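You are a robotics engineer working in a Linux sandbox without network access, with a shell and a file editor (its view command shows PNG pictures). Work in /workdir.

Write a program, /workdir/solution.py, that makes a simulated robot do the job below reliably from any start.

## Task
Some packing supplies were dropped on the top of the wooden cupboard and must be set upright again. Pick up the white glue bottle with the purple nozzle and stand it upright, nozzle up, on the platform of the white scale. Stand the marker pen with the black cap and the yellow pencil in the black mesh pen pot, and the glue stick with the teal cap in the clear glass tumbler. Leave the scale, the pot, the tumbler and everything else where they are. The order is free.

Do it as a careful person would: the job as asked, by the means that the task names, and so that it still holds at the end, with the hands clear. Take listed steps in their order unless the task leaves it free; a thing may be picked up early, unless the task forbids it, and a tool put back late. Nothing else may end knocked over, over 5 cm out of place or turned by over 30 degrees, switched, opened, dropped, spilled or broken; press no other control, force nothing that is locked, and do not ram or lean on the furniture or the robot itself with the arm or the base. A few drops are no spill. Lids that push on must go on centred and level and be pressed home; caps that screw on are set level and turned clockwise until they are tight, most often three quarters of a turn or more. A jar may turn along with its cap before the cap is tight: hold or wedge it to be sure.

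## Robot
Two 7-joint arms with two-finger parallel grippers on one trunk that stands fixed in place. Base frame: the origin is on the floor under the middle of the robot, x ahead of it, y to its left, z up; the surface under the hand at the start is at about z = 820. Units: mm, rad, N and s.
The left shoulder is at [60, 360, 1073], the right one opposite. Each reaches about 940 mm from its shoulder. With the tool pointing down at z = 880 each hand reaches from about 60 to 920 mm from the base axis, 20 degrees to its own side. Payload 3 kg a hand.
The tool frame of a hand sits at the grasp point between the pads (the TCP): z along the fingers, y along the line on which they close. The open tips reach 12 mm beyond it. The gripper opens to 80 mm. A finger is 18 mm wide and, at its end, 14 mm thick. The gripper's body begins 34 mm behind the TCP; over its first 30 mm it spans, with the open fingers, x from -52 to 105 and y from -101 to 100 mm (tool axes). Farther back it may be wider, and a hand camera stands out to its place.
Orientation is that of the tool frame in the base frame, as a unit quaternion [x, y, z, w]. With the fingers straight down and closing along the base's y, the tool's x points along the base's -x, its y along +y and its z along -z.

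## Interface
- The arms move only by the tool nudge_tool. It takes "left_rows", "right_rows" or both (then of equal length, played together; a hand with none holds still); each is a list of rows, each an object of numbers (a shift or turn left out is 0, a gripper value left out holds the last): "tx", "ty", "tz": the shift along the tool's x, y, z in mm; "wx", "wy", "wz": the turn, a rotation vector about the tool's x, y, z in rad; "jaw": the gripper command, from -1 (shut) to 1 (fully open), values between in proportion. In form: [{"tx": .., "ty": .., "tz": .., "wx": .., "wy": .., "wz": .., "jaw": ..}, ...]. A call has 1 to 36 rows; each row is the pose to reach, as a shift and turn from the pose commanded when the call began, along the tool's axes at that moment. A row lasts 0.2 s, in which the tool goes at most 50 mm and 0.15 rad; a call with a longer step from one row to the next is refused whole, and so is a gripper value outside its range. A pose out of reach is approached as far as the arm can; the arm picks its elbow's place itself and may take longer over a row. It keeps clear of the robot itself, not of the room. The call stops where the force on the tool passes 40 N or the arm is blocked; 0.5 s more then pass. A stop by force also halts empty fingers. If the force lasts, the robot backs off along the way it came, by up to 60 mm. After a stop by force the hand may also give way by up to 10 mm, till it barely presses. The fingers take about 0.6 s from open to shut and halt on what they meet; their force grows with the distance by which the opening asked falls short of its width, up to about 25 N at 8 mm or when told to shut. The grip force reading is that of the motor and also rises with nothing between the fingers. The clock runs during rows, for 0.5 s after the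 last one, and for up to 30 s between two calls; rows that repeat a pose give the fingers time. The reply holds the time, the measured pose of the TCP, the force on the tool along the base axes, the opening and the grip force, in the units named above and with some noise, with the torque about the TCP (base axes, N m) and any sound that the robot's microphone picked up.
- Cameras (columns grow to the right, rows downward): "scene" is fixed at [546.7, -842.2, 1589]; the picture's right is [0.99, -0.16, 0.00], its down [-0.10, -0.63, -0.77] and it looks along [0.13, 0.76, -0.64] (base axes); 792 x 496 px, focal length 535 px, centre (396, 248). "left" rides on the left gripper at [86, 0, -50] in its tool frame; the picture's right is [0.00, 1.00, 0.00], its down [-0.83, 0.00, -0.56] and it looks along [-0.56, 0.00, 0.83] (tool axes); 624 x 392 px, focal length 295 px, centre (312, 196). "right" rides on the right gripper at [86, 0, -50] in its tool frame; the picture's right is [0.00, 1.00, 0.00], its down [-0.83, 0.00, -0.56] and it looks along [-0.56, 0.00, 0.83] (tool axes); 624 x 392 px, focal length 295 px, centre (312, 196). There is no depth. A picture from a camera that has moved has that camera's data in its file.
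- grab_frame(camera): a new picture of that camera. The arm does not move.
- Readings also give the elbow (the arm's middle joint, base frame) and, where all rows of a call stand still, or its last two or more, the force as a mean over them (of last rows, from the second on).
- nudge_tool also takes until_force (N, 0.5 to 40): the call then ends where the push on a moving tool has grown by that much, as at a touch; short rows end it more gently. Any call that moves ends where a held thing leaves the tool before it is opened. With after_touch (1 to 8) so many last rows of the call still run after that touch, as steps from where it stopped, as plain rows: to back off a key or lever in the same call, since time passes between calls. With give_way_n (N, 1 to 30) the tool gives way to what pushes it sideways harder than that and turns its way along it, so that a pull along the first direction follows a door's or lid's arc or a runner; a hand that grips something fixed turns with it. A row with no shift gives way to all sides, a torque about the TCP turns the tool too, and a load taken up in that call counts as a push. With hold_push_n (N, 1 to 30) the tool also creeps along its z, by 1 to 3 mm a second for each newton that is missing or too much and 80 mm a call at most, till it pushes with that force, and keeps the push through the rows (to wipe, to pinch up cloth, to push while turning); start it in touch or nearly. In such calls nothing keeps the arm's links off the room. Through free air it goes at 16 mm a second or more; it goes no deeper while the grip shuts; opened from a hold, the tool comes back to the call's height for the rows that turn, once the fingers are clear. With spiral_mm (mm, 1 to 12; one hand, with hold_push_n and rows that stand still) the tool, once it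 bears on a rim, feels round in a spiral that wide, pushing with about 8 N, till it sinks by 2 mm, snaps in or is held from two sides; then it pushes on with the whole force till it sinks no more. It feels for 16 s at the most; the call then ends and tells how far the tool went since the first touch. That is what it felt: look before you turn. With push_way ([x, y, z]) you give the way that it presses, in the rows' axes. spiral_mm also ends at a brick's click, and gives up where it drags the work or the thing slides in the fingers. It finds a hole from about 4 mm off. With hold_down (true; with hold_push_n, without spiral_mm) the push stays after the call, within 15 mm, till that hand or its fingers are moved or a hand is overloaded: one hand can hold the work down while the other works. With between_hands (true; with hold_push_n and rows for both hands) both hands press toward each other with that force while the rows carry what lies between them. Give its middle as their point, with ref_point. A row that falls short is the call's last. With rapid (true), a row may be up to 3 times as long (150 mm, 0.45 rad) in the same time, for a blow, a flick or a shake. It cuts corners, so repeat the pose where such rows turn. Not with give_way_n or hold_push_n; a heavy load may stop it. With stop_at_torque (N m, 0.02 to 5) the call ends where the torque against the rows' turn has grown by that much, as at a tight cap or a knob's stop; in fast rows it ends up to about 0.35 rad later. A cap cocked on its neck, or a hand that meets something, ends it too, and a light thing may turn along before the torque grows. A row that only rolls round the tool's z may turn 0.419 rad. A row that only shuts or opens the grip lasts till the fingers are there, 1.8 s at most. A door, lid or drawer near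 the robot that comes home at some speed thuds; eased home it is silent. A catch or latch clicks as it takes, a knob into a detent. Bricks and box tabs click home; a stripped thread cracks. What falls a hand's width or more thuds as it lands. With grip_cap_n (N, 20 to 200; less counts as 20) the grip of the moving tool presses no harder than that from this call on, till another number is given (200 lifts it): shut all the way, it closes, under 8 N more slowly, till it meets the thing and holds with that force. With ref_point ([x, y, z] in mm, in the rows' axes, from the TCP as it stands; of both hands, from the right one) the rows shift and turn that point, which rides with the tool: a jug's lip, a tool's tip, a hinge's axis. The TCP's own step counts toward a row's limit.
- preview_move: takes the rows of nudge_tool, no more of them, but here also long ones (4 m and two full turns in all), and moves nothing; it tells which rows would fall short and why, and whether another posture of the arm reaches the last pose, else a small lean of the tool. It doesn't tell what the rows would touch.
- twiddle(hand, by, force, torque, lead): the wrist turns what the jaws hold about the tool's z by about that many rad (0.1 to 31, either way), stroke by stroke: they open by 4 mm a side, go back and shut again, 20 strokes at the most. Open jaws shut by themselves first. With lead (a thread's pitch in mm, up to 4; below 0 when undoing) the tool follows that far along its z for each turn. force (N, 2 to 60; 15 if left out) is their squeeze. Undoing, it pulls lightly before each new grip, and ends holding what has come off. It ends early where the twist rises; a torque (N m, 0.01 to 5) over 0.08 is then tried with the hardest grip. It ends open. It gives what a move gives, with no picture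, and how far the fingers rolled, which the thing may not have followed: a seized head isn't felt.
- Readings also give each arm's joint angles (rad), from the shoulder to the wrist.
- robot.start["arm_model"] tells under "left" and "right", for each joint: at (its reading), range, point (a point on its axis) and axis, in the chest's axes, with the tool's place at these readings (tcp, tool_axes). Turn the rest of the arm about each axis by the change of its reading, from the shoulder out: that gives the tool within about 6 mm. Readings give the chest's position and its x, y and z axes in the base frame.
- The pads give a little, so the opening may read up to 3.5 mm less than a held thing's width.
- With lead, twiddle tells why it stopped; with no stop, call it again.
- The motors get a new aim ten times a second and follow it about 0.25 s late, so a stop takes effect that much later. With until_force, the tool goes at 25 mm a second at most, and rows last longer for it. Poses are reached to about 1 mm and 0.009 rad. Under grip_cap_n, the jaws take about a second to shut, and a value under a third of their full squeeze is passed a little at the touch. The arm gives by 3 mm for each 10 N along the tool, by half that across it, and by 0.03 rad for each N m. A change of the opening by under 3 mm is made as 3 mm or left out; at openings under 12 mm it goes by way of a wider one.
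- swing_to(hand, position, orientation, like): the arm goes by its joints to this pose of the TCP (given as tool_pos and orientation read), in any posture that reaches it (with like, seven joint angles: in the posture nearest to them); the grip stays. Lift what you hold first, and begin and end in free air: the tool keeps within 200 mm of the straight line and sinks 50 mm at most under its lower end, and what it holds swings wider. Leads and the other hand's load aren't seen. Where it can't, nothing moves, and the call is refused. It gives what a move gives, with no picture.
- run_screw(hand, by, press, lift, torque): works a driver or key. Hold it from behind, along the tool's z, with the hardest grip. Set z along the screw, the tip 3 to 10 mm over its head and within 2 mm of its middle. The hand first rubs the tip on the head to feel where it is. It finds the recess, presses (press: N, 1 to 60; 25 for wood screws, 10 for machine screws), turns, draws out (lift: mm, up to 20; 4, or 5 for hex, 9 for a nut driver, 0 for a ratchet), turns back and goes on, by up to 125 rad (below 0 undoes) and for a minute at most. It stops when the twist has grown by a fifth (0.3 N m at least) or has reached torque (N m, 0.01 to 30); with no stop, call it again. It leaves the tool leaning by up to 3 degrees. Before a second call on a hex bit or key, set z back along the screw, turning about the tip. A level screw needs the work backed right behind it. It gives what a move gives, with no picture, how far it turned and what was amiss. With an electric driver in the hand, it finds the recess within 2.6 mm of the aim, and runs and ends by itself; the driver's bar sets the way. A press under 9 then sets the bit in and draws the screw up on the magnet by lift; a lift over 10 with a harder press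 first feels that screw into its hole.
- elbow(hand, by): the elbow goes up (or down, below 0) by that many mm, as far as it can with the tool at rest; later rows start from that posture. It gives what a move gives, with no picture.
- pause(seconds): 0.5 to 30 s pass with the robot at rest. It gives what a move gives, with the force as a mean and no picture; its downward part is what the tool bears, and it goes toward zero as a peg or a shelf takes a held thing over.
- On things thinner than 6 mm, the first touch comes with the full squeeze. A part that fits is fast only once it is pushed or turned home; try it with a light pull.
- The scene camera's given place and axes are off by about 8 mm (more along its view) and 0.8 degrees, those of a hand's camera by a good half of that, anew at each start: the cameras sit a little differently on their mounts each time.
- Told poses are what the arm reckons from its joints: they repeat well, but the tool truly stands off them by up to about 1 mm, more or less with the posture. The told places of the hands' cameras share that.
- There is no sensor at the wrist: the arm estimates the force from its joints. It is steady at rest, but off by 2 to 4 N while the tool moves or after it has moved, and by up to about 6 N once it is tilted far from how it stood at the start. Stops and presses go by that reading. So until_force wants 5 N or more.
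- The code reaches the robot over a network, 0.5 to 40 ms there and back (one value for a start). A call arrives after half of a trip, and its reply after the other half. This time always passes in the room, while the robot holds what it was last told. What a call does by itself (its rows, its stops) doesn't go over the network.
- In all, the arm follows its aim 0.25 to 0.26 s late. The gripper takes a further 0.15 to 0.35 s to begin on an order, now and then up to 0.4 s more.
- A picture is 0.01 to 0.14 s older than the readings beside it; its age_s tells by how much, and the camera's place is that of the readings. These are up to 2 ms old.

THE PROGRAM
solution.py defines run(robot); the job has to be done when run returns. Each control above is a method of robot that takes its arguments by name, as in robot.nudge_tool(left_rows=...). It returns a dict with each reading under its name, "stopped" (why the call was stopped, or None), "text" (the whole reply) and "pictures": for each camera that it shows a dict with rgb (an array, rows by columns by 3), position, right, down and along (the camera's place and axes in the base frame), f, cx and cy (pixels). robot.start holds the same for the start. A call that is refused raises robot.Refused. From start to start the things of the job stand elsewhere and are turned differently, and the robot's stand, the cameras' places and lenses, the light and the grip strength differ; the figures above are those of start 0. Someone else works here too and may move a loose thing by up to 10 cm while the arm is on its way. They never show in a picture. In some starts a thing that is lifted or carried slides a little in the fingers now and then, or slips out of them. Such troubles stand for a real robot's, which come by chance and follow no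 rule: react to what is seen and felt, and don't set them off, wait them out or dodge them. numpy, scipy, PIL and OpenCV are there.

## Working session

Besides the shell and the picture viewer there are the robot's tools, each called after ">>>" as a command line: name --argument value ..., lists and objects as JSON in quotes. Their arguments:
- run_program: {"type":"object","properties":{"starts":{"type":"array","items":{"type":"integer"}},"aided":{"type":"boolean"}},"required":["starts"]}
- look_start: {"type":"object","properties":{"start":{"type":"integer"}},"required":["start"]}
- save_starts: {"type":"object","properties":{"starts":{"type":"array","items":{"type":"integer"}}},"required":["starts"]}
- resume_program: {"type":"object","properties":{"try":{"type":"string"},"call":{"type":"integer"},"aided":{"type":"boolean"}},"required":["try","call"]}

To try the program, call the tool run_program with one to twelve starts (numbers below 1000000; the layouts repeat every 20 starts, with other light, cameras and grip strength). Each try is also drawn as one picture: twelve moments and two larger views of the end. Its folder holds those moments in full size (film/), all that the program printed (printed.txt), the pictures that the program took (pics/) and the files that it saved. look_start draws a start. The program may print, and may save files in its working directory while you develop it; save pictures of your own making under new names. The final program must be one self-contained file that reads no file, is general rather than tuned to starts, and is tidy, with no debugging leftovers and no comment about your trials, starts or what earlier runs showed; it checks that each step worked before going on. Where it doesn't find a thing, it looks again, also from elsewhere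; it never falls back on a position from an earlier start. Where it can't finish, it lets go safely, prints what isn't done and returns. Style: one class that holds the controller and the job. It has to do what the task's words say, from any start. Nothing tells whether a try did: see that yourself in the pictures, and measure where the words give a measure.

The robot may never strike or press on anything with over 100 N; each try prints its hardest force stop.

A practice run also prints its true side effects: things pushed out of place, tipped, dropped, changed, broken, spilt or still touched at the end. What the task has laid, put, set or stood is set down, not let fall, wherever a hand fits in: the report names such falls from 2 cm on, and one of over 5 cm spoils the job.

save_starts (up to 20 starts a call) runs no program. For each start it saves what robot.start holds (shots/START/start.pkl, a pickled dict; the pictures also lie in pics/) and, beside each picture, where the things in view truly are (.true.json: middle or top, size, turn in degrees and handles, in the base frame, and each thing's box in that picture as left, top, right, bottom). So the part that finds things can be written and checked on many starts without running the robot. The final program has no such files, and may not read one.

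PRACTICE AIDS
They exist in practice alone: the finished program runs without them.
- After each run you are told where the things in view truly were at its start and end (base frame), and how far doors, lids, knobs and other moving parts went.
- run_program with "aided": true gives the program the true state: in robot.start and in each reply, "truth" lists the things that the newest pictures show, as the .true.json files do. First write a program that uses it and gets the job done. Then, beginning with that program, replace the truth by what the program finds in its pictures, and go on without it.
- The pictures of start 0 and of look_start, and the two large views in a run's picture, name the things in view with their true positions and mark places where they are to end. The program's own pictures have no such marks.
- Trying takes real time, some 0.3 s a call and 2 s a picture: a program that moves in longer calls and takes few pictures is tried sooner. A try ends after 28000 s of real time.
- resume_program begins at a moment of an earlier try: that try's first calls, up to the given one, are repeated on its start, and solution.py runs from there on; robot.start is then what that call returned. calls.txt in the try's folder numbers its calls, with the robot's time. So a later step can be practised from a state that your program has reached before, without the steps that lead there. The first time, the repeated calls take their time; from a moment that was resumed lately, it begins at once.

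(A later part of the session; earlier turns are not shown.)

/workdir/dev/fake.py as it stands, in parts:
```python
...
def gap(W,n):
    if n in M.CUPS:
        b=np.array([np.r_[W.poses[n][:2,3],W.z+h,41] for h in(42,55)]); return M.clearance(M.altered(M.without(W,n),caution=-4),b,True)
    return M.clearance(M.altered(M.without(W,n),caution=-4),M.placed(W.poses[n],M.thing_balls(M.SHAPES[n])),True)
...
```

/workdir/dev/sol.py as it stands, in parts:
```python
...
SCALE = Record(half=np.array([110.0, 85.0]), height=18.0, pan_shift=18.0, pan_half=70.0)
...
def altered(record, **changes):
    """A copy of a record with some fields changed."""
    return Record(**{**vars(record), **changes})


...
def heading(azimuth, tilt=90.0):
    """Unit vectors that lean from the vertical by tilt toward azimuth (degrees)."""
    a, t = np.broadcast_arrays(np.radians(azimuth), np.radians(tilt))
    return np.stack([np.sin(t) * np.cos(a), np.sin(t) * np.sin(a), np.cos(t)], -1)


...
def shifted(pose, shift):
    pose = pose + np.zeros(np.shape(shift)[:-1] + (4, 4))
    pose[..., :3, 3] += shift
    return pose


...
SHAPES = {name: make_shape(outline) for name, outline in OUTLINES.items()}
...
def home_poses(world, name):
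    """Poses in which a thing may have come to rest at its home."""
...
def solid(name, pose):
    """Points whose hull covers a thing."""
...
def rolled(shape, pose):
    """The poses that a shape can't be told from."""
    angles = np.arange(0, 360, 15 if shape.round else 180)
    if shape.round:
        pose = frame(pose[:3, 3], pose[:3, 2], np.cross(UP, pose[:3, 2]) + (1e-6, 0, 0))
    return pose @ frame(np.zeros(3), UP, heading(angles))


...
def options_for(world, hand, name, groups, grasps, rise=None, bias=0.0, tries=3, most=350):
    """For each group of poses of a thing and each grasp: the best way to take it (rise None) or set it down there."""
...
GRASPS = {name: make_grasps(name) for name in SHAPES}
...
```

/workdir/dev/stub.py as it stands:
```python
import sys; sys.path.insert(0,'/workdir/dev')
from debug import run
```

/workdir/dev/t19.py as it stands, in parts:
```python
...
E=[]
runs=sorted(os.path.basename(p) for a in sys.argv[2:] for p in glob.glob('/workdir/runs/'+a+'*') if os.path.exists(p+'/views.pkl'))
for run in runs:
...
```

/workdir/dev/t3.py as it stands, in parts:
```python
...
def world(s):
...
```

>>> run_program --starts '[100,101,102,104,106,107,110,113,116,117,118,119]'

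```text
start 100: the program ran to its end; ended at 525 s after 297 calls; force stops 0; side effects: none; picture: runs/016_start100/film.png
truly, at the start (base frame, mm): craft glue bottle middle [706.0, -343.0, 841.0], turned 11.0 degrees; kitchen scale pan top [714.0, 250.0, 838.0], turned -90.0 degrees; glue stick middle [795.0, 545.0, 868.0], turned 78.0 degrees; tumbler middle [779.0, -358.0, 866.0], turned -104.0 degrees; pencil middle [717.0, -10.0, 824.0], turned 0.0 degrees; pen pot middle [852.0, -245.0, 869.0], turned 160.0 degrees; marker pen middle [780.0, 466.0, 829.0], turned 178.0 degrees; dispatch card middle [626.0, -140.0, 821.0], turned -85.0 degrees; kitchen scale tare button middle [610.0, 195.0, 839.0], slid to -0.0 (shut 0.0, open 2.0); dispatch card middle [616.0, 20.0, 821.0], turned -90.0 degrees; kitchen scale middle [696.0, 250.0, 829.0], turned -90.0 degrees
truly, at the end (base frame, mm): craft glue bottle middle [714.0, 250.0, 925.0], turned -68.0 degrees; kitchen scale pan top [714.0, 250.0, 838.0], turned -90.0 degrees; glue stick middle [778.0, -359.0, 880.0], turned -140.0 degrees; tumbler middle [779.0, -358.0, 866.0], turned -104.0 degrees; pencil middle [862.0, -263.0, 896.0], turned 156.0 degrees; pen pot middle [852.0, -245.0, 869.0], turned 160.0 degrees; marker pen middle [867.0, -249.0, 890.0], turned -14.0 degrees; ball of twine middle [719.0, -524.0, 855.0], turned 0.0 degrees; desk fan vanes middle [801.0, 720.0, 1085.0], turned to 0.0 degrees (shut 0.0, open 180.0); lid middle [876.0, -510.0, 1030.0], turned 0.0 degrees; kitchen scale tare button middle [610.0, 195.0, 839.0], slid to -0.0 (shut 0.0, open 2.0)
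truly, parts that move: kitchen scale tare button slides from 0 (shut) to 2 (open) mm: -0 at the start, -0 to -0 on the way, -0 at the end; desk fan vanes turns from 0 (shut) to 180 (open) degrees: 0 at the start, 0 to 0 on the way, 0 at the end; desk fan speed dial turns from 0 (shut) to 120 (open) degrees: 0 at the start, 0 to 0 on the way, 0 at the end; right packing cupboard door turns from 0 (shut) to 108 (open) degrees: 0 at the start, 0 to 0 on the way, 0 at the end; top packing cupboard drawer slides from 0 (shut) to 348 (open) mm: 0 at the start, 0 to 0 on the way, 0 at the end
Trouble with the marker: the marker slipped out of the fingers.

start 101: the program ran to its end; ended at 427 s after 232 calls; force stops 0; side effects: none; picture: runs/016_start101/film.png
truly, at the start (base frame, mm): craft glue bottle middle [744.0, -362.0, 841.0], turned -19.0 degrees; kitchen scale pan top [714.0, 250.0, 838.0], turned -90.0 degrees; glue stick middle [670.0, 480.0, 868.0], turned 87.0 degrees; tumbler middle [855.0, -294.0, 866.0], turned 74.0 degrees; pencil middle [717.0, -10.0, 824.0], turned 0.0 degrees; pen pot middle [693.0, -265.0, 869.0], turned -51.0 degrees; marker pen middle [573.0, 416.0, 829.0], turned 51.0 degrees; kitchen scale tare button middle [610.0, 195.0, 839.0], slid to -0.0 (shut 0.0, open 2.0); kitchen scale middle [696.0, 250.0, 829.0], turned -90.0 degrees; dispatch card middle [626.0, -140.0, 821.0], turned -85.0 degrees
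truly, at the end (base frame, mm): craft glue bottle middle [714.0, 251.0, 925.0], turned -21.0 degrees; kitchen scale pan top [714.0, 250.0, 838.0], turned -90.0 degrees; glue stick middle [854.0, -294.0, 880.0], turned 27.0 degrees; tumbler middle [855.0, -294.0, 866.0], turned 74.0 degrees; pencil middle [696.0, -248.0, 896.0], turned -131.0 degrees; pen pot middle [693.0, -266.0, 869.0], turned -51.0 degrees; marker pen middle [700.0, -272.0, 887.0], turned -58.0 degrees; ball of twine middle [719.0, -524.0, 855.0], turned 0.0 degrees; desk fan vanes middle [801.0, 720.0, 1085.0], turned to 0.0 degrees (shut 0.0, open 180.0); lid middle [876.0, -510.0, 1030.0], turned 0.0 degrees; kitchen scale tare button middle [610.0, 195.0, 839.0], slid to -0.0 (shut 0.0, open 2.0)
truly, parts that move: kitchen scale tare button slides from 0 (shut) to 2 (open) mm: -0 at the start, -0 to -0 on the way, -0 at the end; desk fan vanes turns from 0 (shut) to 180 (open) degrees: 0 at the start, 0 to 0 on the way, 0 at the end; desk fan speed dial turns from 0 (shut) to 120 (open) degrees: 0 at the start, 0 to 0 on the way, 0 at the end; top packing cupboard drawer slides from 0 (shut) to 348 (open) mm: 0 at the start, 0 to 0 on the way, 0 at the end; right packing cupboard door turns from 0 (shut) to 108 (open) degrees: 0 at the start, 0 to 0 on the way, 0 at the end

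start 102: the program ran to its end; ended at 571 s after 310 calls; force stops 0; side effects: none; picture: runs/016_start102/film.png
truly, at the start (base frame, mm): craft glue bottle middle [643.0, -387.0, 841.0], turned -174.0 degrees; kitchen scale pan top [714.0, 250.0, 838.0], turned -90.0 degrees; glue stick middle [729.0, 509.0, 868.0], turned -143.0 degrees; tumbler middle [757.0, -384.0, 866.0], turned 131.0 degrees; pencil middle [717.0, -10.0, 824.0], turned 0.0 degrees; pen pot middle [782.0, -211.0, 869.0], turned -11.0 degrees; marker pen middle [642.0, 478.0, 829.0], turned 49.0 degrees; kitchen scale tare button middle [610.0, 195.0, 839.0], slid to -0.0 (shut 0.0, open 2.0); kitchen scale middle [696.0, 250.0, 829.0], turned -90.0 degrees; dispatch card middle [626.0, -140.0, 821.0], turned -85.0 degrees; dispatch card middle [616.0, 20.0, 821.0], turned -90.0 degrees; lid middle [876.0, -510.0, 1030.0], turned 0.0 degrees; rubber stamp middle [776.0, 50.0, 859.0], turned -90.0 degrees
truly, at the end (base frame, mm): craft glue bottle middle [714.0, 248.0, 925.0], turned 152.0 degrees; kitchen scale pan top [714.0, 250.0, 838.0], turned -90.0 degrees; glue stick middle [758.0, -384.0, 880.0], turned 113.0 degrees; tumbler middle [757.0, -384.0, 866.0], turned 131.0 degrees; pencil middle [800.0, -206.0, 896.0], turned -127.0 degrees; pen pot middle [782.0, -211.0, 869.0], turned -11.0 degrees; marker pen middle [792.0, -197.0, 890.0], turned 51.0 degrees; ball of twine middle [719.0, -524.0, 855.0], turned 0.0 degrees; desk fan vanes middle [801.0, 720.0, 1085.0], turned to 0.0 degrees (shut 0.0, open 180.0); lid middle [876.0, -510.0, 1030.0], turned 0.0 degrees; kitchen scale tare button middle [610.0, 195.0, 839.0], slid to -0.0 (shut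 0.0, open 2.0)
truly, parts that move: kitchen scale tare button slides from 0 (shut) to 2 (open) mm: -0 at the start, -0 to -0 on the way, -0 at the end; desk fan vanes turns from 0 (shut) to 180 (open) degrees: 0 at the start, 0 to 0 on the way, 0 at the end; desk fan speed dial turns from 0 (shut) to 120 (open) degrees: 0 at the start, 0 to 0 on the way, 0 at the end; top packing cupboard drawer slides from 0 (shut) to 348 (open) mm: 0 at the start, 0 to 0 on the way, 0 at the end
Trouble with the pencil: the pencil slipped out of the fingers.

start 104: the program ran to its end; ended at 511 s after 280 calls; force stops 0; side effects: none; picture: runs/016_start104/film.png
truly, at the start (base frame, mm): craft glue bottle middle [709.0, -302.0, 841.0], turned 7.0 degrees; kitchen scale pan top [714.0, 300.0, 838.0], turned -90.0 degrees; glue stick middle [603.0, 483.0, 868.0], turned 117.0 degrees; tumbler middle [784.0, -280.0, 866.0], turned 31.0 degrees; pencil middle [717.0, 40.0, 824.0], turned 0.0 degrees; pen pot middle [934.0, -250.0, 869.0], turned 2.0 degrees; marker pen middle [594.0, 604.0, 829.0], turned 96.0 degrees; dispatch card middle [626.0, -90.0, 821.0], turned -85.0 degrees; lid middle [876.0, -460.0, 1030.0], turned 0.0 degrees; kitchen scale tare button middle [610.0, 245.0, 839.0], slid to -0.0 (shut 0.0, open 2.0)
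truly, at the end (base frame, mm): craft glue bottle middle [715.0, 301.0, 925.0], turned -147.0 degrees; kitchen scale pan top [714.0, 300.0, 838.0], turned -90.0 degrees; glue stick middle [783.0, -280.0, 880.0], turned 66.0 degrees; tumbler middle [784.0, -280.0, 866.0], turned 31.0 degrees; pencil middle [951.0, -254.0, 895.0], turned 141.0 degrees; pen pot middle [934.0, -250.0, 869.0], turned 2.0 degrees; marker pen middle [927.0, -252.0, 891.0], turned -36.0 degrees; ball of twine middle [719.0, -474.0, 855.0], turned 0.0 degrees; lid middle [876.0, -460.0, 1030.0], turned 0.0 degrees; kitchen scale tare button middle [610.0, 245.0, 839.0], slid to -0.0 (shut 0.0, open 2.0); kitchen scale middle [696.0, 300.0, 829.0], turned -90.0 degrees; desk fan vanes middle [801.0, 770.0, 1085.0], turned to 0.0 degrees (shut 0.0, open 180.0)
truly, parts that move: kitchen scale tare button slides from 0 (shut) to 2 (open) mm: -0 at the start, -0 to -0 on the way, -0 at the end; desk fan vanes turns from 0 (shut) to 180 (open) degrees: 0 at the start, 0 to 0 on the way, 0 at the end; desk fan speed dial turns from 0 (shut) to 120 (open) degrees: 0 at the start, 0 to 0 on the way, 0 at the end; top packing cupboard drawer slides from 0 (shut) to 348 (open) mm: 0 at the start, 0 to 0 on the way, 0 at the end

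start 106: the program ran to its end; ended at 461 s after 261 calls; force stops 0; side effects: none; picture: runs/016_start106/film.png
truly, at the start (base frame, mm): craft glue bottle middle [705.0, -348.0, 841.0], turned 8.0 degrees; kitchen scale pan top [714.0, 250.0, 838.0], turned -90.0 degrees; glue stick middle [617.0, 594.0, 868.0], turned 161.0 degrees; tumbler middle [928.0, -392.0, 866.0], turned 132.0 degrees; pencil middle [717.0, -10.0, 824.0], turned 0.0 degrees; pen pot middle [797.0, -382.0, 869.0], turned -75.0 degrees; marker pen middle [762.0, 425.0, 829.0], turned 109.0 degrees; kitchen scale tare button middle [610.0, 195.0, 839.0], slid to -0.0 (shut 0.0, open 2.0); dispatch card middle [626.0, -140.0, 821.0], turned -85.0 degrees
truly, at the end (base frame, mm): craft glue bottle middle [715.0, 250.0, 925.0], turned -8.0 degrees; kitchen scale pan top [714.0, 250.0, 838.0], turned -90.0 degrees; glue stick middle [927.0, -391.0, 880.0], turned 104.0 degrees; tumbler middle [928.0, -392.0, 866.0], turned 132.0 degrees; pencil middle [815.0, -387.0, 896.0], turned -161.0 degrees; pen pot middle [797.0, -382.0, 869.0], turned -75.0 degrees; marker pen middle [812.0, -377.0, 890.0], turned 19.0 degrees; ball of twine middle [719.0, -524.0, 855.0], turned 0.0 degrees; desk fan vanes middle [801.0, 720.0, 1085.0], turned to 0.0 degrees (shut 0.0, open 180.0); lid middle [876.0, -510.0, 1030.0], turned 0.0 degrees; kitchen scale tare button middle [610.0, 195.0, 839.0], slid to -0.0 (shut 0.0, open 2.0)
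truly, parts that move: kitchen scale tare button slides from 0 (shut) to 2 (open) mm: -0 at the start, -0 to -0 on the way, -0 at the end; desk fan vanes turns from 0 (shut) to 180 (open) degrees: 0 at the start, 0 to 0 on the way, 0 at the end; desk fan speed dial turns from 0 (shut) to 120 (open) degrees: 0 at the start, 0 to 0 on the way, 0 at the end; top packing cupboard drawer slides from 0 (shut) to 348 (open) mm: 0 at the start, 0 to 0 on the way, 0 at the end

start 107: the program ran to its end; ended at 469 s after 260 calls; force stops 0; side effects: none; picture: runs/016_start107/film.png
truly, at the start (base frame, mm): craft glue bottle middle [790.0, -258.0, 841.0], turned -17.0 degrees; kitchen scale pan top [764.0, 350.0, 838.0], turned -90.0 degrees; glue stick middle [897.0, 550.0, 868.0], turned 65.0 degrees; tumbler middle [936.0, -217.0, 866.0], turned -43.0 degrees; pencil middle [767.0, 90.0, 824.0], turned 0.0 degrees; pen pot middle [740.0, -180.0, 869.0], turned 77.0 degrees; marker pen middle [670.0, 574.0, 829.0], turned 144.0 degrees; lid middle [926.0, -410.0, 1030.0], turned 0.0 degrees; ball of twine middle [769.0, -424.0, 855.0], turned 0.0 degrees; dispatch card middle [676.0, -40.0, 821.0], turned -85.0 degrees; kitchen scale tare button middle [660.0, 295.0, 839.0], slid to -0.0 (shut 0.0, open 2.0); kitchen scale middle [746.0, 350.0, 829.0], turned -90.0 degrees; water bottle middle [926.0, -410.0, 926.0], turned 0.0 degrees
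truly, at the end (base frame, mm): craft glue bottle middle [761.0, 351.0, 925.0], turned -20.0 degrees; kitchen scale pan top [764.0, 350.0, 838.0], turned -90.0 degrees; glue stick middle [935.0, -217.0, 880.0], turned 38.0 degrees; tumbler middle [936.0, -217.0, 866.0], turned -43.0 degrees; pencil middle [734.0, -197.0, 896.0], turned 103.0 degrees; pen pot middle [740.0, -180.0, 869.0], turned 77.0 degrees; marker pen middle [746.0, -196.0, 890.0], turned -74.0 degrees; kitchen scale tare button middle [660.0, 295.0, 839.0], slid to -0.0 (shut 0.0, open 2.0); ball of twine middle [769.0, -424.0, 855.0], turned 0.0 degrees; kitchen scale middle [746.0, 350.0, 829.0], turned -90.0 degrees
truly, parts that move: kitchen scale tare button slides from 0 (shut) to 2 (open) mm: -0 at the start, -0 to -0 on the way, -0 at the end; desk fan vanes turns from 0 (shut) to 180 (open) degrees: 0 at the start, 0 to 0 on the way, 0 at the end; desk fan speed dial turns from 0 (shut) to 120 (open) degrees: 0 at the start, 0 to 0 on the way, 0 at the end; top packing cupboard drawer slides from 0 (shut) to 348 (open) mm: 0 at the start, 0 to 0 on the way, 0 at the end

start 110: the program ran to its end; ended at 442 s after 246 calls; force stops 0; side effects: none; picture: runs/016_start110/film.png
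truly, at the start (base frame, mm): craft glue bottle middle [722.0, -379.0, 905.0], turned 2.0 degrees; kitchen scale pan top [714.0, 300.0, 838.0], turned -90.0 degrees; glue stick middle [630.0, 692.0, 868.0], turned -41.0 degrees; tumbler middle [718.0, -315.0, 866.0], turned -22.0 degrees; pencil middle [717.0, 40.0, 824.0], turned 0.0 degrees; pen pot middle [752.0, -173.0, 869.0], turned -166.0 degrees; marker pen middle [632.0, 554.0, 829.0], turned 22.0 degrees; dispatch card middle [626.0, -90.0, 821.0], turned -85.0 degrees; kitchen scale tare button middle [610.0, 245.0, 839.0], slid to -0.0 (shut 0.0, open 2.0); lid middle [876.0, -460.0, 1030.0], turned 0.0 degrees; dispatch card middle [616.0, 70.0, 821.0], turned -90.0 degrees; ink pad middle [826.0, -20.0, 828.0], turned -90.0 degrees
truly, at the end (base frame, mm): craft glue bottle middle [712.0, 299.0, 925.0], turned -41.0 degrees; glue stick middle [718.0, -314.0, 880.0], turned -90.0 degrees; tumbler middle [718.0, -315.0, 866.0], turned -22.0 degrees; pencil middle [744.0, -191.0, 897.0], turned 103.0 degrees; pen pot middle [752.0, -173.0, 869.0], turned -166.0 degrees; marker pen middle [755.0, -190.0, 890.0], turned -71.0 degrees; ball of twine middle [719.0, -474.0, 855.0], turned 0.0 degrees; kitchen scale tare button middle [610.0, 245.0, 839.0], slid to -0.0 (shut 0.0, open 2.0); kitchen scale middle [696.0, 300.0, 829.0], turned -90.0 degrees; desk fan vanes middle [801.0, 770.0, 1085.0], turned to 0.0 degrees (shut 0.0, open 180.0)
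truly, parts that move: kitchen scale tare button slides from 0 (shut) to 2 (open) mm: -0 at the start, -0 to -0 on the way, -0 at the end; desk fan vanes turns from 0 (shut) to 180 (open) degrees: 0 at the start, 0 to 0 on the way, 0 at the end; desk fan speed dial turns from 0 (shut) to 120 (open) degrees: 0 at the start, 0 to 0 on the way, 0 at the end; top packing cupboard drawer slides from 0 (shut) to 348 (open) mm: 0 at the start, 0 to 0 on the way, 0 at the end

start 113: the program ran to its end; ended at 581 s after 328 calls; force stops 0; side effects: none; picture: runs/016_start113/film.png
truly, at the start (base frame, mm): craft glue bottle middle [716.0, -456.0, 841.0], turned 10.0 degrees; kitchen scale pan top [714.0, 150.0, 838.0], turned -90.0 degrees; glue stick middle [582.0, 446.0, 868.0], turned -73.0 degrees; tumbler middle [767.0, -402.0, 866.0], turned -112.0 degrees; pencil middle [717.0, -110.0, 824.0], turned 0.0 degrees; pen pot middle [940.0, -332.0, 869.0], turned -40.0 degrees; marker pen middle [612.0, 387.0, 829.0], turned -164.0 degrees; dispatch card middle [626.0, -240.0, 821.0], turned -85.0 degrees; kitchen scale tare button middle [610.0, 95.0, 839.0], slid to -0.0 (shut 0.0, open 2.0); dispatch card middle [616.0, -80.0, 821.0], turned -90.0 degrees; kitchen scale middle [696.0, 150.0, 829.0], turned -90.0 degrees
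truly, at the end (base frame, mm): craft glue bottle middle [713.0, 151.0, 925.0], turned -18.0 degrees; kitchen scale pan top [714.0, 150.0, 838.0], turned -90.0 degrees; glue stick middle [767.0, -403.0, 880.0], turned 43.0 degrees; tumbler middle [767.0, -402.0, 866.0], turned -112.0 degrees; pencil middle [951.0, -345.0, 895.0], turned 157.0 degrees; pen pot middle [940.0, -332.0, 869.0], turned -40.0 degrees; marker pen middle [946.0, -331.0, 885.0], turned -23.0 degrees; desk fan vanes middle [801.0, 620.0, 1085.0], turned to 0.0 degrees (shut 0.0, open 180.0); ball of twine middle [719.0, -624.0, 855.0], turned 0.0 degrees; lid middle [876.0, -610.0, 1030.0], turned 0.0 degrees; dispatch card middle [626.0, -240.0, 821.0], turned -85.0 degrees
truly, parts that move: kitchen scale tare button slides from 0 (shut) to 2 (open) mm: -0 at the start, -0 to -0 on the way, -0 at the end; desk fan vanes turns from 0 (shut) to 180 (open) degrees: 0 at the start, 0 to 0 on the way, 0 at the end; desk fan speed dial turns from 0 (shut) to 120 (open) degrees: 0 at the start, 0 to 0 on the way, 0 at the end; top packing cupboard drawer slides from 0 (shut) to 348 (open) mm: 0 at the start, 0 to 0 on the way, 0 at the end
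Trouble with the glue bottle: the right hand did not get there: stopped in row 15 (right hand): the held thing left the tool; the commanded pose is now the measured one.
Trouble with the marker: the marker slipped out of the fingers.

start 116: the program ran to its end; ended at 608 s after 356 calls; force stops 0; side effects: none; picture: runs/016_start116/film.png
truly, at the start (base frame, mm): craft glue bottle middle [718.0, -559.0, 841.0], turned 2.0 degrees; kitchen scale pan top [714.0, 50.0, 838.0], turned -90.0 degrees; glue stick middle [965.0, 288.0, 868.0], turned -107.0 degrees; tumbler middle [627.0, -542.0, 866.0], turned 91.0 degrees; pencil middle [717.0, -210.0, 824.0], turned 0.0 degrees; pen pot middle [780.0, -475.0, 869.0], turned 73.0 degrees; marker pen middle [642.0, 348.0, 829.0], turned 65.0 degrees; dispatch card middle [626.0, -340.0, 821.0], turned -85.0 degrees; kitchen scale tare button middle [610.0, -5.0, 839.0], slid to -0.0 (shut 0.0, open 2.0); dispatch card middle [616.0, -180.0, 821.0], turned -90.0 degrees; kitchen scale middle [696.0, 50.0, 829.0], turned -90.0 degrees
truly, at the end (base frame, mm): craft glue bottle middle [716.0, 48.0, 925.0], turned -110.0 degrees; kitchen scale pan top [714.0, 50.0, 838.0], turned -90.0 degrees; glue stick middle [627.0, -544.0, 880.0], turned -110.0 degrees; tumbler middle [627.0, -542.0, 866.0], turned 91.0 degrees; pencil middle [781.0, -458.0, 895.0], turned -122.0 degrees; pen pot middle [780.0, -475.0, 869.0], turned 73.0 degrees; marker pen middle [792.0, -464.0, 889.0], turned 58.0 degrees; desk fan vanes middle [801.0, 520.0, 1085.0], turned to 0.0 degrees (shut 0.0, open 180.0); dispatch card middle [626.0, -340.0, 821.0], turned -85.0 degrees; desk fan speed dial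 middle [773.0, 513.0, 867.0], turned to 0.0 degrees (shut 0.0, open 120.0); desk fan middle [841.0, 531.0, 1019.0], turned -75.0 degrees
truly, parts that move: kitchen scale tare button slides from 0 (shut) to 2 (open) mm: -0 at the start, -0 to -0 on the way, -0 at the end; desk fan vanes turns from 0 (shut) to 180 (open) degrees: 0 at the start, 0 to 0 on the way, 0 at the end; desk fan speed dial turns from 0 (shut) to 120 (open) degrees: 0 at the start, 0 to 0 on the way, 0 at the end; top packing cupboard drawer slides from 0 (shut) to 348 (open) mm: 0 at the start, 0 to 0 on the way, 0 at the end
Trouble with the marker: the marker slipped out of the fingers.

start 117: the program ran to its end; ended at 390 s after 216 calls; force stops 0; side effects: none; picture: runs/016_start117/film.png
truly, at the start (base frame, mm): craft glue bottle middle [718.0, -359.0, 841.0], turned 2.0 degrees; kitchen scale pan top [714.0, 250.0, 838.0], turned -90.0 degrees; glue stick middle [897.0, 284.0, 868.0], turned -34.0 degrees; tumbler middle [953.0, -340.0, 866.0], turned -135.0 degrees; pencil middle [717.0, -10.0, 824.0], turned 0.0 degrees; pen pot middle [633.0, -256.0, 869.0], turned 164.0 degrees; marker pen middle [658.0, 489.0, 829.0], turned 129.0 degrees; dispatch card middle [626.0, -140.0, 821.0], turned -85.0 degrees; kitchen scale tare button middle [610.0, 195.0, 839.0], slid to -0.0 (shut 0.0, open 2.0); kitchen scale middle [696.0, 250.0, 829.0], turned -90.0 degrees; dispatch card middle [616.0, 20.0, 821.0], turned -90.0 degrees
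truly, at the end (base frame, mm): craft glue bottle middle [711.0, 252.0, 925.0], turned -82.0 degrees; kitchen scale pan top [714.0, 250.0, 838.0], turned -90.0 degrees; glue stick middle [955.0, -340.0, 880.0], turned -168.0 degrees; tumbler middle [953.0, -340.0, 866.0], turned -135.0 degrees; pencil middle [641.0, -271.0, 895.0], turned 94.0 degrees; pen pot middle [633.0, -256.0, 869.0], turned 164.0 degrees; marker pen middle [628.0, -273.0, 890.0], turned -98.0 degrees; ball of twine middle [719.0, -524.0, 855.0], turned 0.0 degrees; desk fan vanes middle [801.0, 720.0, 1085.0], turned to 0.0 degrees (shut 0.0, open 180.0); lid middle [876.0, -510.0, 1030.0], turned 0.0 degrees; kitchen scale tare button middle [610.0, 195.0, 839.0], slid to -0.0 (shut 0.0, open 2.0)
truly, parts that move: kitchen scale tare button slides from 0 (shut) to 2 (open) mm: -0 at the start, -0 to -0 on the way, -0 at the end; desk fan vanes turns from 0 (shut) to 180 (open) degrees: 0 at the start, 0 to 0 on the way, 0 at the end; desk fan speed dial turns from 0 (shut) to 120 (open) degrees: 0 at the start, 0 to 0 on the way, 0 at the end; right packing cupboard door turns from 0 (shut) to 108 (open) degrees: 0 at the start, 0 to 0 on the way, 0 at the end

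start 118: the program ran to its end; ended at 440 s after 244 calls; force stops 0; side effects: none; picture: runs/016_start118/film.png
truly, at the start (base frame, mm): craft glue bottle middle [718.0, -359.0, 841.0], turned 2.0 degrees; kitchen scale pan top [714.0, 250.0, 838.0], turned -90.0 degrees; glue stick middle [635.0, 545.0, 868.0], turned 39.0 degrees; tumbler middle [922.0, -388.0, 866.0], turned 125.0 degrees; pencil middle [717.0, -10.0, 824.0], turned 0.0 degrees; pen pot middle [883.0, -213.0, 869.0], turned -88.0 degrees; marker pen middle [655.0, 419.0, 829.0], turned -150.0 degrees; kitchen scale tare button middle [610.0, 195.0, 839.0], slid to -0.0 (shut 0.0, open 2.0); kitchen scale middle [696.0, 250.0, 829.0], turned -90.0 degrees; dispatch card middle [616.0, 20.0, 821.0], turned -90.0 degrees; lid middle [876.0, -510.0, 1030.0], turned 0.0 degrees; dispatch card middle [626.0, -140.0, 821.0], turned -85.0 degrees
truly, at the end (base frame, mm): craft glue bottle middle [711.0, 252.0, 925.0], turned -80.0 degrees; kitchen scale pan top [714.0, 250.0, 838.0], turned -90.0 degrees; glue stick middle [919.0, -389.0, 880.0], turned -112.0 degrees; tumbler middle [922.0, -388.0, 866.0], turned 126.0 degrees; pencil middle [883.0, -194.0, 896.0], turned -125.0 degrees; pen pot middle [883.0, -213.0, 869.0], turned -88.0 degrees; marker pen middle [894.0, -202.0, 890.0], turned 54.0 degrees; ball of twine middle [719.0, -524.0, 855.0], turned 0.0 degrees; desk fan vanes middle [801.0, 720.0, 1085.0], turned to 0.0 degrees (shut 0.0, open 180.0); lid middle [876.0, -510.0, 1030.0], turned 0.0 degrees; kitchen scale tare button middle [610.0, 195.0, 839.0], slid to -0.0 (shut 0.0, open 2.0)
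truly, parts that move: kitchen scale tare button slides from 0 (shut) to 2 (open) mm: -0 at the start, -0 to -0 on the way, -0 at the end; desk fan vanes turns from 0 (shut) to 180 (open) degrees: 0 at the start, 0 to 0 on the way, 0 at the end; desk fan speed dial turns from 0 (shut) to 120 (open) degrees: 0 at the start, 0 to 0 on the way, 0 at the end

start 119: the program ran to its end; ended at 625 s after 343 calls; force stops 0; side effects: none; picture: runs/016_start119/film.png
truly, at the start (base frame, mm): craft glue bottle middle [840.0, -356.0, 841.0], turned -17.0 degrees; kitchen scale pan top [814.0, 250.0, 838.0], turned -90.0 degrees; glue stick middle [662.0, 453.0, 868.0], turned -74.0 degrees; tumbler middle [773.0, -307.0, 866.0], turned -77.0 degrees; pencil middle [817.0, -10.0, 824.0], turned 0.0 degrees; pen pot middle [920.0, -253.0, 869.0], turned 93.0 degrees; marker pen middle [768.0, 454.0, 829.0], turned 77.0 degrees; kitchen scale tare button middle [710.0, 195.0, 839.0], slid to -0.0 (shut 0.0, open 2.0); dispatch card middle [726.0, -140.0, 821.0], turned -85.0 degrees; kitchen scale middle [796.0, 250.0, 829.0], turned -90.0 degrees; ball of twine middle [819.0, -524.0, 855.0], turned 0.0 degrees
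truly, at the end (base frame, mm): craft glue bottle middle [812.0, 251.0, 925.0], turned -27.0 degrees; kitchen scale pan top [814.0, 250.0, 838.0], turned -90.0 degrees; glue stick middle [772.0, -307.0, 880.0], turned -67.0 degrees; tumbler middle [773.0, -307.0, 866.0], turned -77.0 degrees; pencil middle [928.0, -268.0, 895.0], turned 142.0 degrees; pen pot middle [920.0, -253.0, 869.0], turned 93.0 degrees; marker pen middle [935.0, -261.0, 890.0], turned -21.0 degrees
truly, parts that move: kitchen scale tare button slides from 0 (shut) to 2 (open) mm: -0 at the start, -0 to -0 on the way, -0 at the end; desk fan vanes turns from 0 (shut) to 180 (open) degrees: 0 at the start, 0 to 0 on the way, 0 at the end; desk fan speed dial turns from 0 (shut) to 120 (open) degrees: 0 at the start, 0 to 0 on the way, 0 at the end; top packing cupboard drawer slides from 0 (shut) to 348 (open) mm: 0 at the start, 0 to 0 on the way, 0 at the end; right packing cupboard door turns from 0 (shut) to 108 (open) degrees: 0 at the start, 0 to 0 on the way, 0 at the end
Trouble with the glue stick: the glue stick slipped out of the fingers.
```

```bash
cd /workdir/dev; ls /workdir/runs/016_start100/film | head -20; cat > ends.py <<'E'
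"""sheet of the last review pictures of a run: ends.py 016"""
import sys,glob,cv2,numpy as np
ims=[]
for d in sorted(glob.glob('/workdir/runs/'+sys.argv[1]+'_start*')):
    f=sorted(glob.glob(d+'/film/*.png'))[-1]; im=cv2.imread(f); h,w=im.shape[:2]
    im=cv2.resize(im[int(.03*h):,int(.42*w):int(.8*w)],(300,480),interpolation=cv2.INTER_AREA); cv2.putText(im,d.split('start')[1],(3,16),0,.6,(0,255,255),2); ims.append(im)
while len(ims)%6: ims.append(0*ims[0])
cv2.imwrite('/workdir/view/a.png',np.vstack([np.hstack(ims[i:i+6]) for i in range(0,len(ims),6)]))
E
python ends.py 016
```

```text
00_0s.png
01_18s.png
02_51s.png
03_94s.png
04_126s.png
05_159s.png
06_205s.png
07_245s.png
08_310s.png
09_370s.png
10_466s.png
11_525s.png
```

View /workdir/view/a.png

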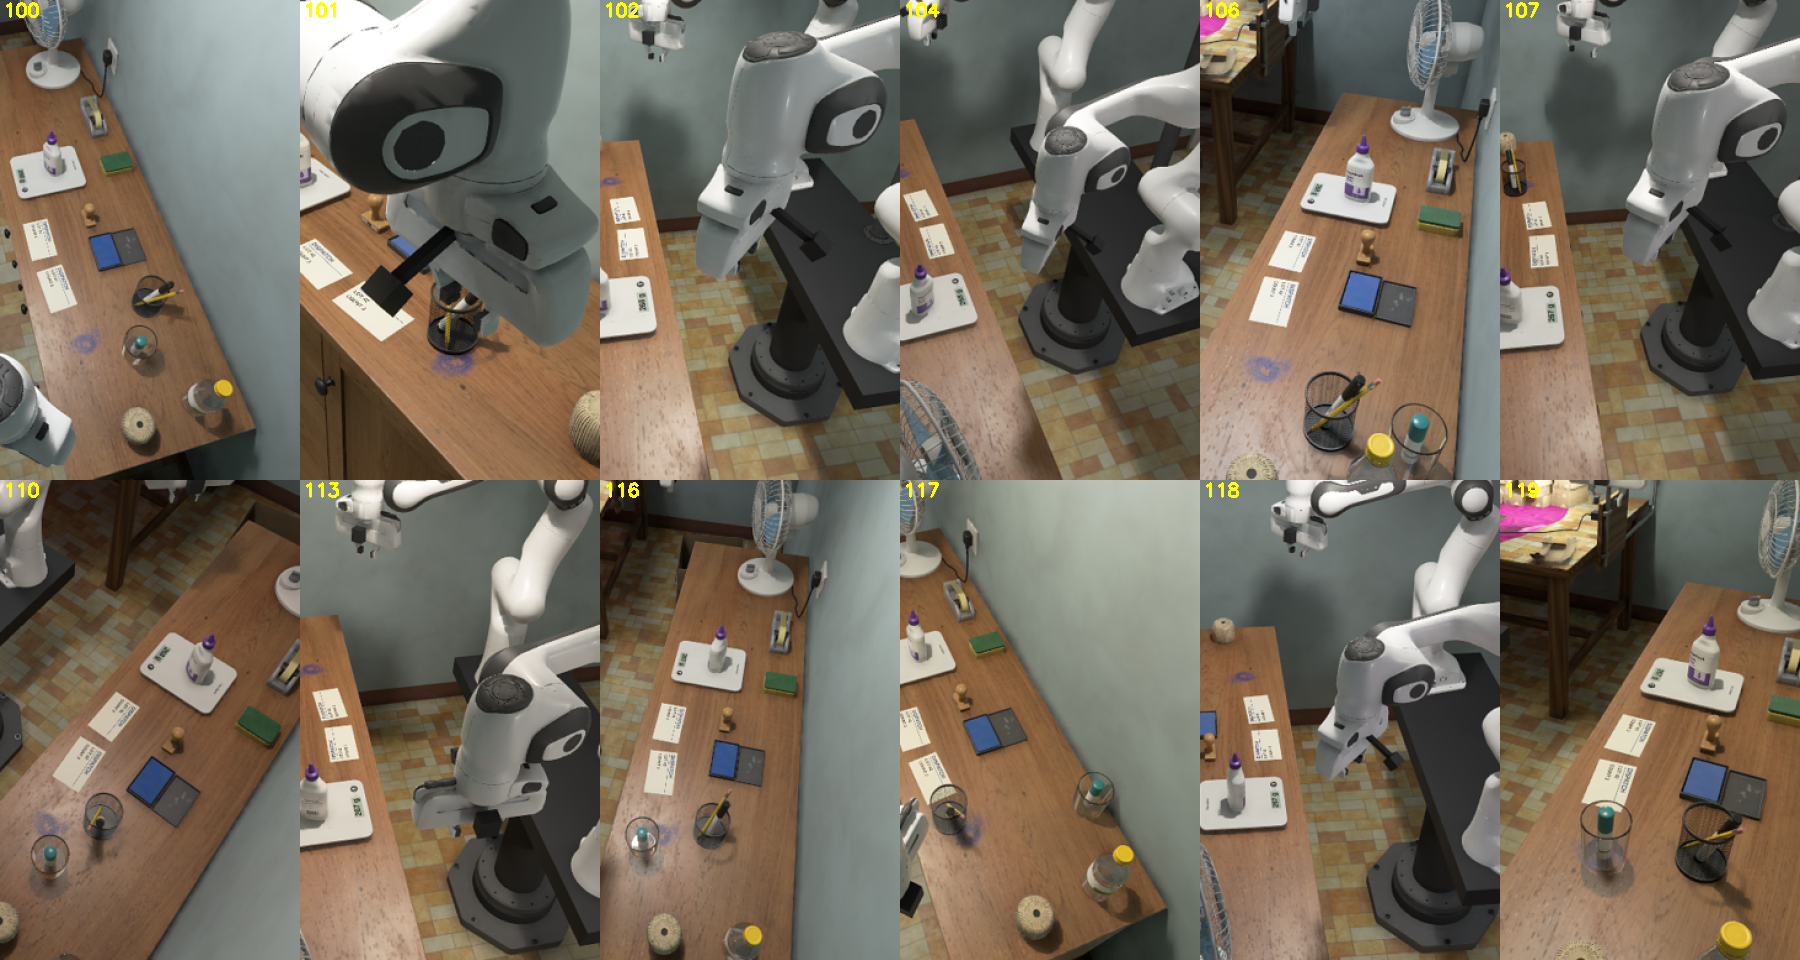

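```bash
cd /workdir/dev; cat > ends.py <<'E'
"""sheet of the program's last pictures of tumbler, scale and pot: ends.py 016 [starts]"""
import sys,glob,cv2,numpy as np
ims=[]
for d in sorted(glob.glob('/workdir/runs/'+sys.argv[1]+'_start*')):
    if sys.argv[2:] and d.split('start')[1] not in sys.argv[2:]: continue
    P=sorted(glob.glob(d+'/pics/*.png')); row=[]
    for f in P[-5::2]:
        im=cv2.imread(f); row.append(cv2.resize(im[10:290,172:452],(200,200),interpolation=cv2.INTER_AREA))
    im=np.hstack(row); cv2.putText(im,d.split('start')[1],(3,16),0,.6,(0,255,255),2); ims.append(im)
while len(ims)%2: ims.append(0*ims[0])
cv2.imwrite('/workdir/view/a.png',np.vstack([np.hstack(ims[i:i+2]) for i in range(0,len(ims),2)]))
E
python ends.py 016 101 102 104 107 113 118; cd ../runs; grep -h -B3 "take -> False" 01[1-5]*/log.txt | grep "TRUE" | cut -c1-120 | head -20; grep -c "take -> False" 01[1-5]*/log.txt | grep -v ":0" | tr '\n' ' '
```

```text
158  292s    TRUE marker pen moved [ 11. -75.   0.] to [573.0, 396.0, 829.0] tilt 0
201  376s    TRUE marker pen moved [ 67. -23.   0.] to [687.0, 484.0, 829.0] tilt 0
248  464s    TRUE marker pen moved [ -8. -61.  -1.] to [600.0, 505.0, 828.0] tilt 36
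190  339s    TRUE marker pen moved [ 37. -39.   1.] to [737.0, 472.0, 830.0] tilt 108
155  294s    TRUE marker pen moved [ 19. -89.   1.] to [660.0, 464.0, 830.0] tilt 126
139  265s    TRUE marker pen moved [ 83. -19.   1.] to [715.0, 535.0, 830.0] tilt 72
107  202s    TRUE craft glue bottle moved [-54. -17.   0.] to [664.0, -376.0, 841.0] tilt 90
011_start11/log.txt:12 014_start52/log.txt:1 014_start54/log.txt:1 014_start55/log.txt:3 015_start63/log.txt:1 015_start65/log.txt:1 015_start70/log.txt:1 015_start74/log.txt:1 
```

View /workdir/view/a.png

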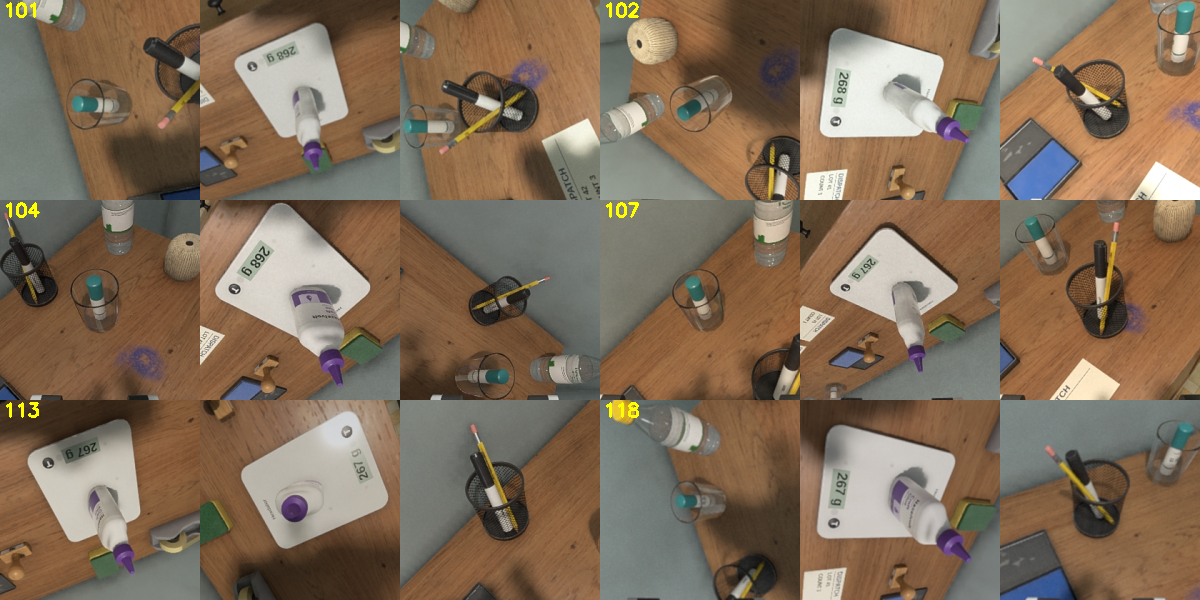

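```bash
cd /workdir/dev; cat > t21.py <<'E'
"""things shifted by someone: which can't be taken? t21.py name layouts"""
from fake import *
n=[k for k in M.SHAPES if sys.argv[1] in k][0]; tot=bad=0
for L in map(int,sys.argv[2].split(',')):
    W0=world(L); line=f'{L:2d} x{W0.poses[n][0,3]:.0f}'
    for far in (55,95):
      line+=f' |{far}:'
      for az in range(-90,91,22) if len(sys.argv)<4 else range(0,360,30):
        W=M.altered(W0,poses=dict(W0.poses)); order=list(M.HOMES)
        for k in order[:order.index(n)]: W.poses[k]=M.home_poses(W,k)[0]
        P=W.poses[n]=M.shifted(W.poses[n],far*M.heading(az))
        S=W.poses['scale']; off=np.abs((M.solid(n,P)-S[:3,3])@S[:3,:2])-M.SCALE.half
        if not(gap(W,n)>0 and off.max(1).min()>0 and P[0,3]>W.x[0]+10): line+='   .'; continue
        res=None
        for W.caution in M.CAUTIONS:
            o=[x for h in M.HANDS for x in M.options_for(W,h,n,M.rolled(M.SHAPES[n],P)[None],M.GRASPS[n],tries=6).values()]
            if o: res=min(o,key=lambda x:x.cost); break
        tot+=1; bad+=res is None
        line+='   X' if res is None else f'{"*" if W.caution<4 else ""}{res.cost:.0f}'.rjust(4)
    print(line,flush=True)
print(bad,tot)
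E
(timeout 550 python t21.py stick 0,3,5,7,8,9,11,14,15,16,17 a > o1.txt 2>&1 &); timeout 550 python t21.py marker 0,3,6,7,9,19; timeout 300 python t21.py pencil 0,3,9 a; sleep 20; cat o1.txt
```

```text
 0 x780 |55:   3   3   .   .   7   .   .   9   7 |95:   9   .   .   .   .   . *12 *12  12
 3 x700 |55:   5   .   4   3   2   2   2   2   2 |95:   .   .   .   4   3   2   2   2   2
 6 x762 |55:   .   . *12   X *13 *12 *12  14  12 |95:   .   . *17 *17   .   .   X *14  14
 7 x670 |55:   2   2   2   2   2   3   3   3   2 |95:   .   2   2   2   2   4   4   3   2
 9 x805 |55:  14  10   6   4   3   3   3   4   4 |95:   .   .   .   .   .   .   .   5   5
19 x768 |55:   .   .   3   3   3   3   3   3   3 |95:   .   .   .   7   8   8   4   3   3
2 76
 0 x717 |55:   4   4   3   2   2   2   2   2   2   3   3   4 |95: *10   7   4   3   2   2   2   2   2   2   4   7
 3 x817 |55:   4   3   3   2   2   2   2   2   2   3   3   4 |95: *11   7   3   3   2   2   2   2   2   3   4   8
 9 x767 |55:   4   4   3   2   2   2   2   2   3   3   4   4 |95: *12   6   3   3   2   2   2   2   2   4  10  10
0 72
 0 x795 |55:   8  16 *15 *11   7   5   3   3   3   4   5   9 |95:  11 *14   .   .   8   4   3   2   .   .   .   .
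 3 x902 |55:   .  12   5   3   2   2   2   2   2   2   3   7 |95:   .   .  19   4   2   2   2   2   .   .   4   .
 5 x926 |55:  13   9   .   .   4   2   2   2   3   .   .   9 |95:   X   X   .   .   3   2   .   .   2   .   .   .
 7 x897 |55:   .   .   .   7   5   4   2   2   3   8   .   . |95:   .   .  27   9   5   3   2   2   2   4   .   .
 8 x773 |55:   3   3   3   3   2   2   2   2   2   2   2   2 |95:   .  14   6   4   2   2   .   2   .   .   2   4
 9 x897 |55:  19  15 *15 *13   7   5   5   4   6 *11   .   . |95:   X   X   .   .   .   5   4   3   3  13   .   .
11 x793 |55:   7   5   4   3   2   2   2   2   .   .   2   3 |95:   .   .   8   5   2   2   2   .   .   .   2   5
14 x966 |55:   .   .   . *13   .   .   .   7   5   7   .   . |95:   .   .   . *10   .   .   .   3   4   6   .   .
```

```bash
cd /workdir; pkill -f t21.py; cp dev/stub.py solution.py
```

```text
(no output)
```

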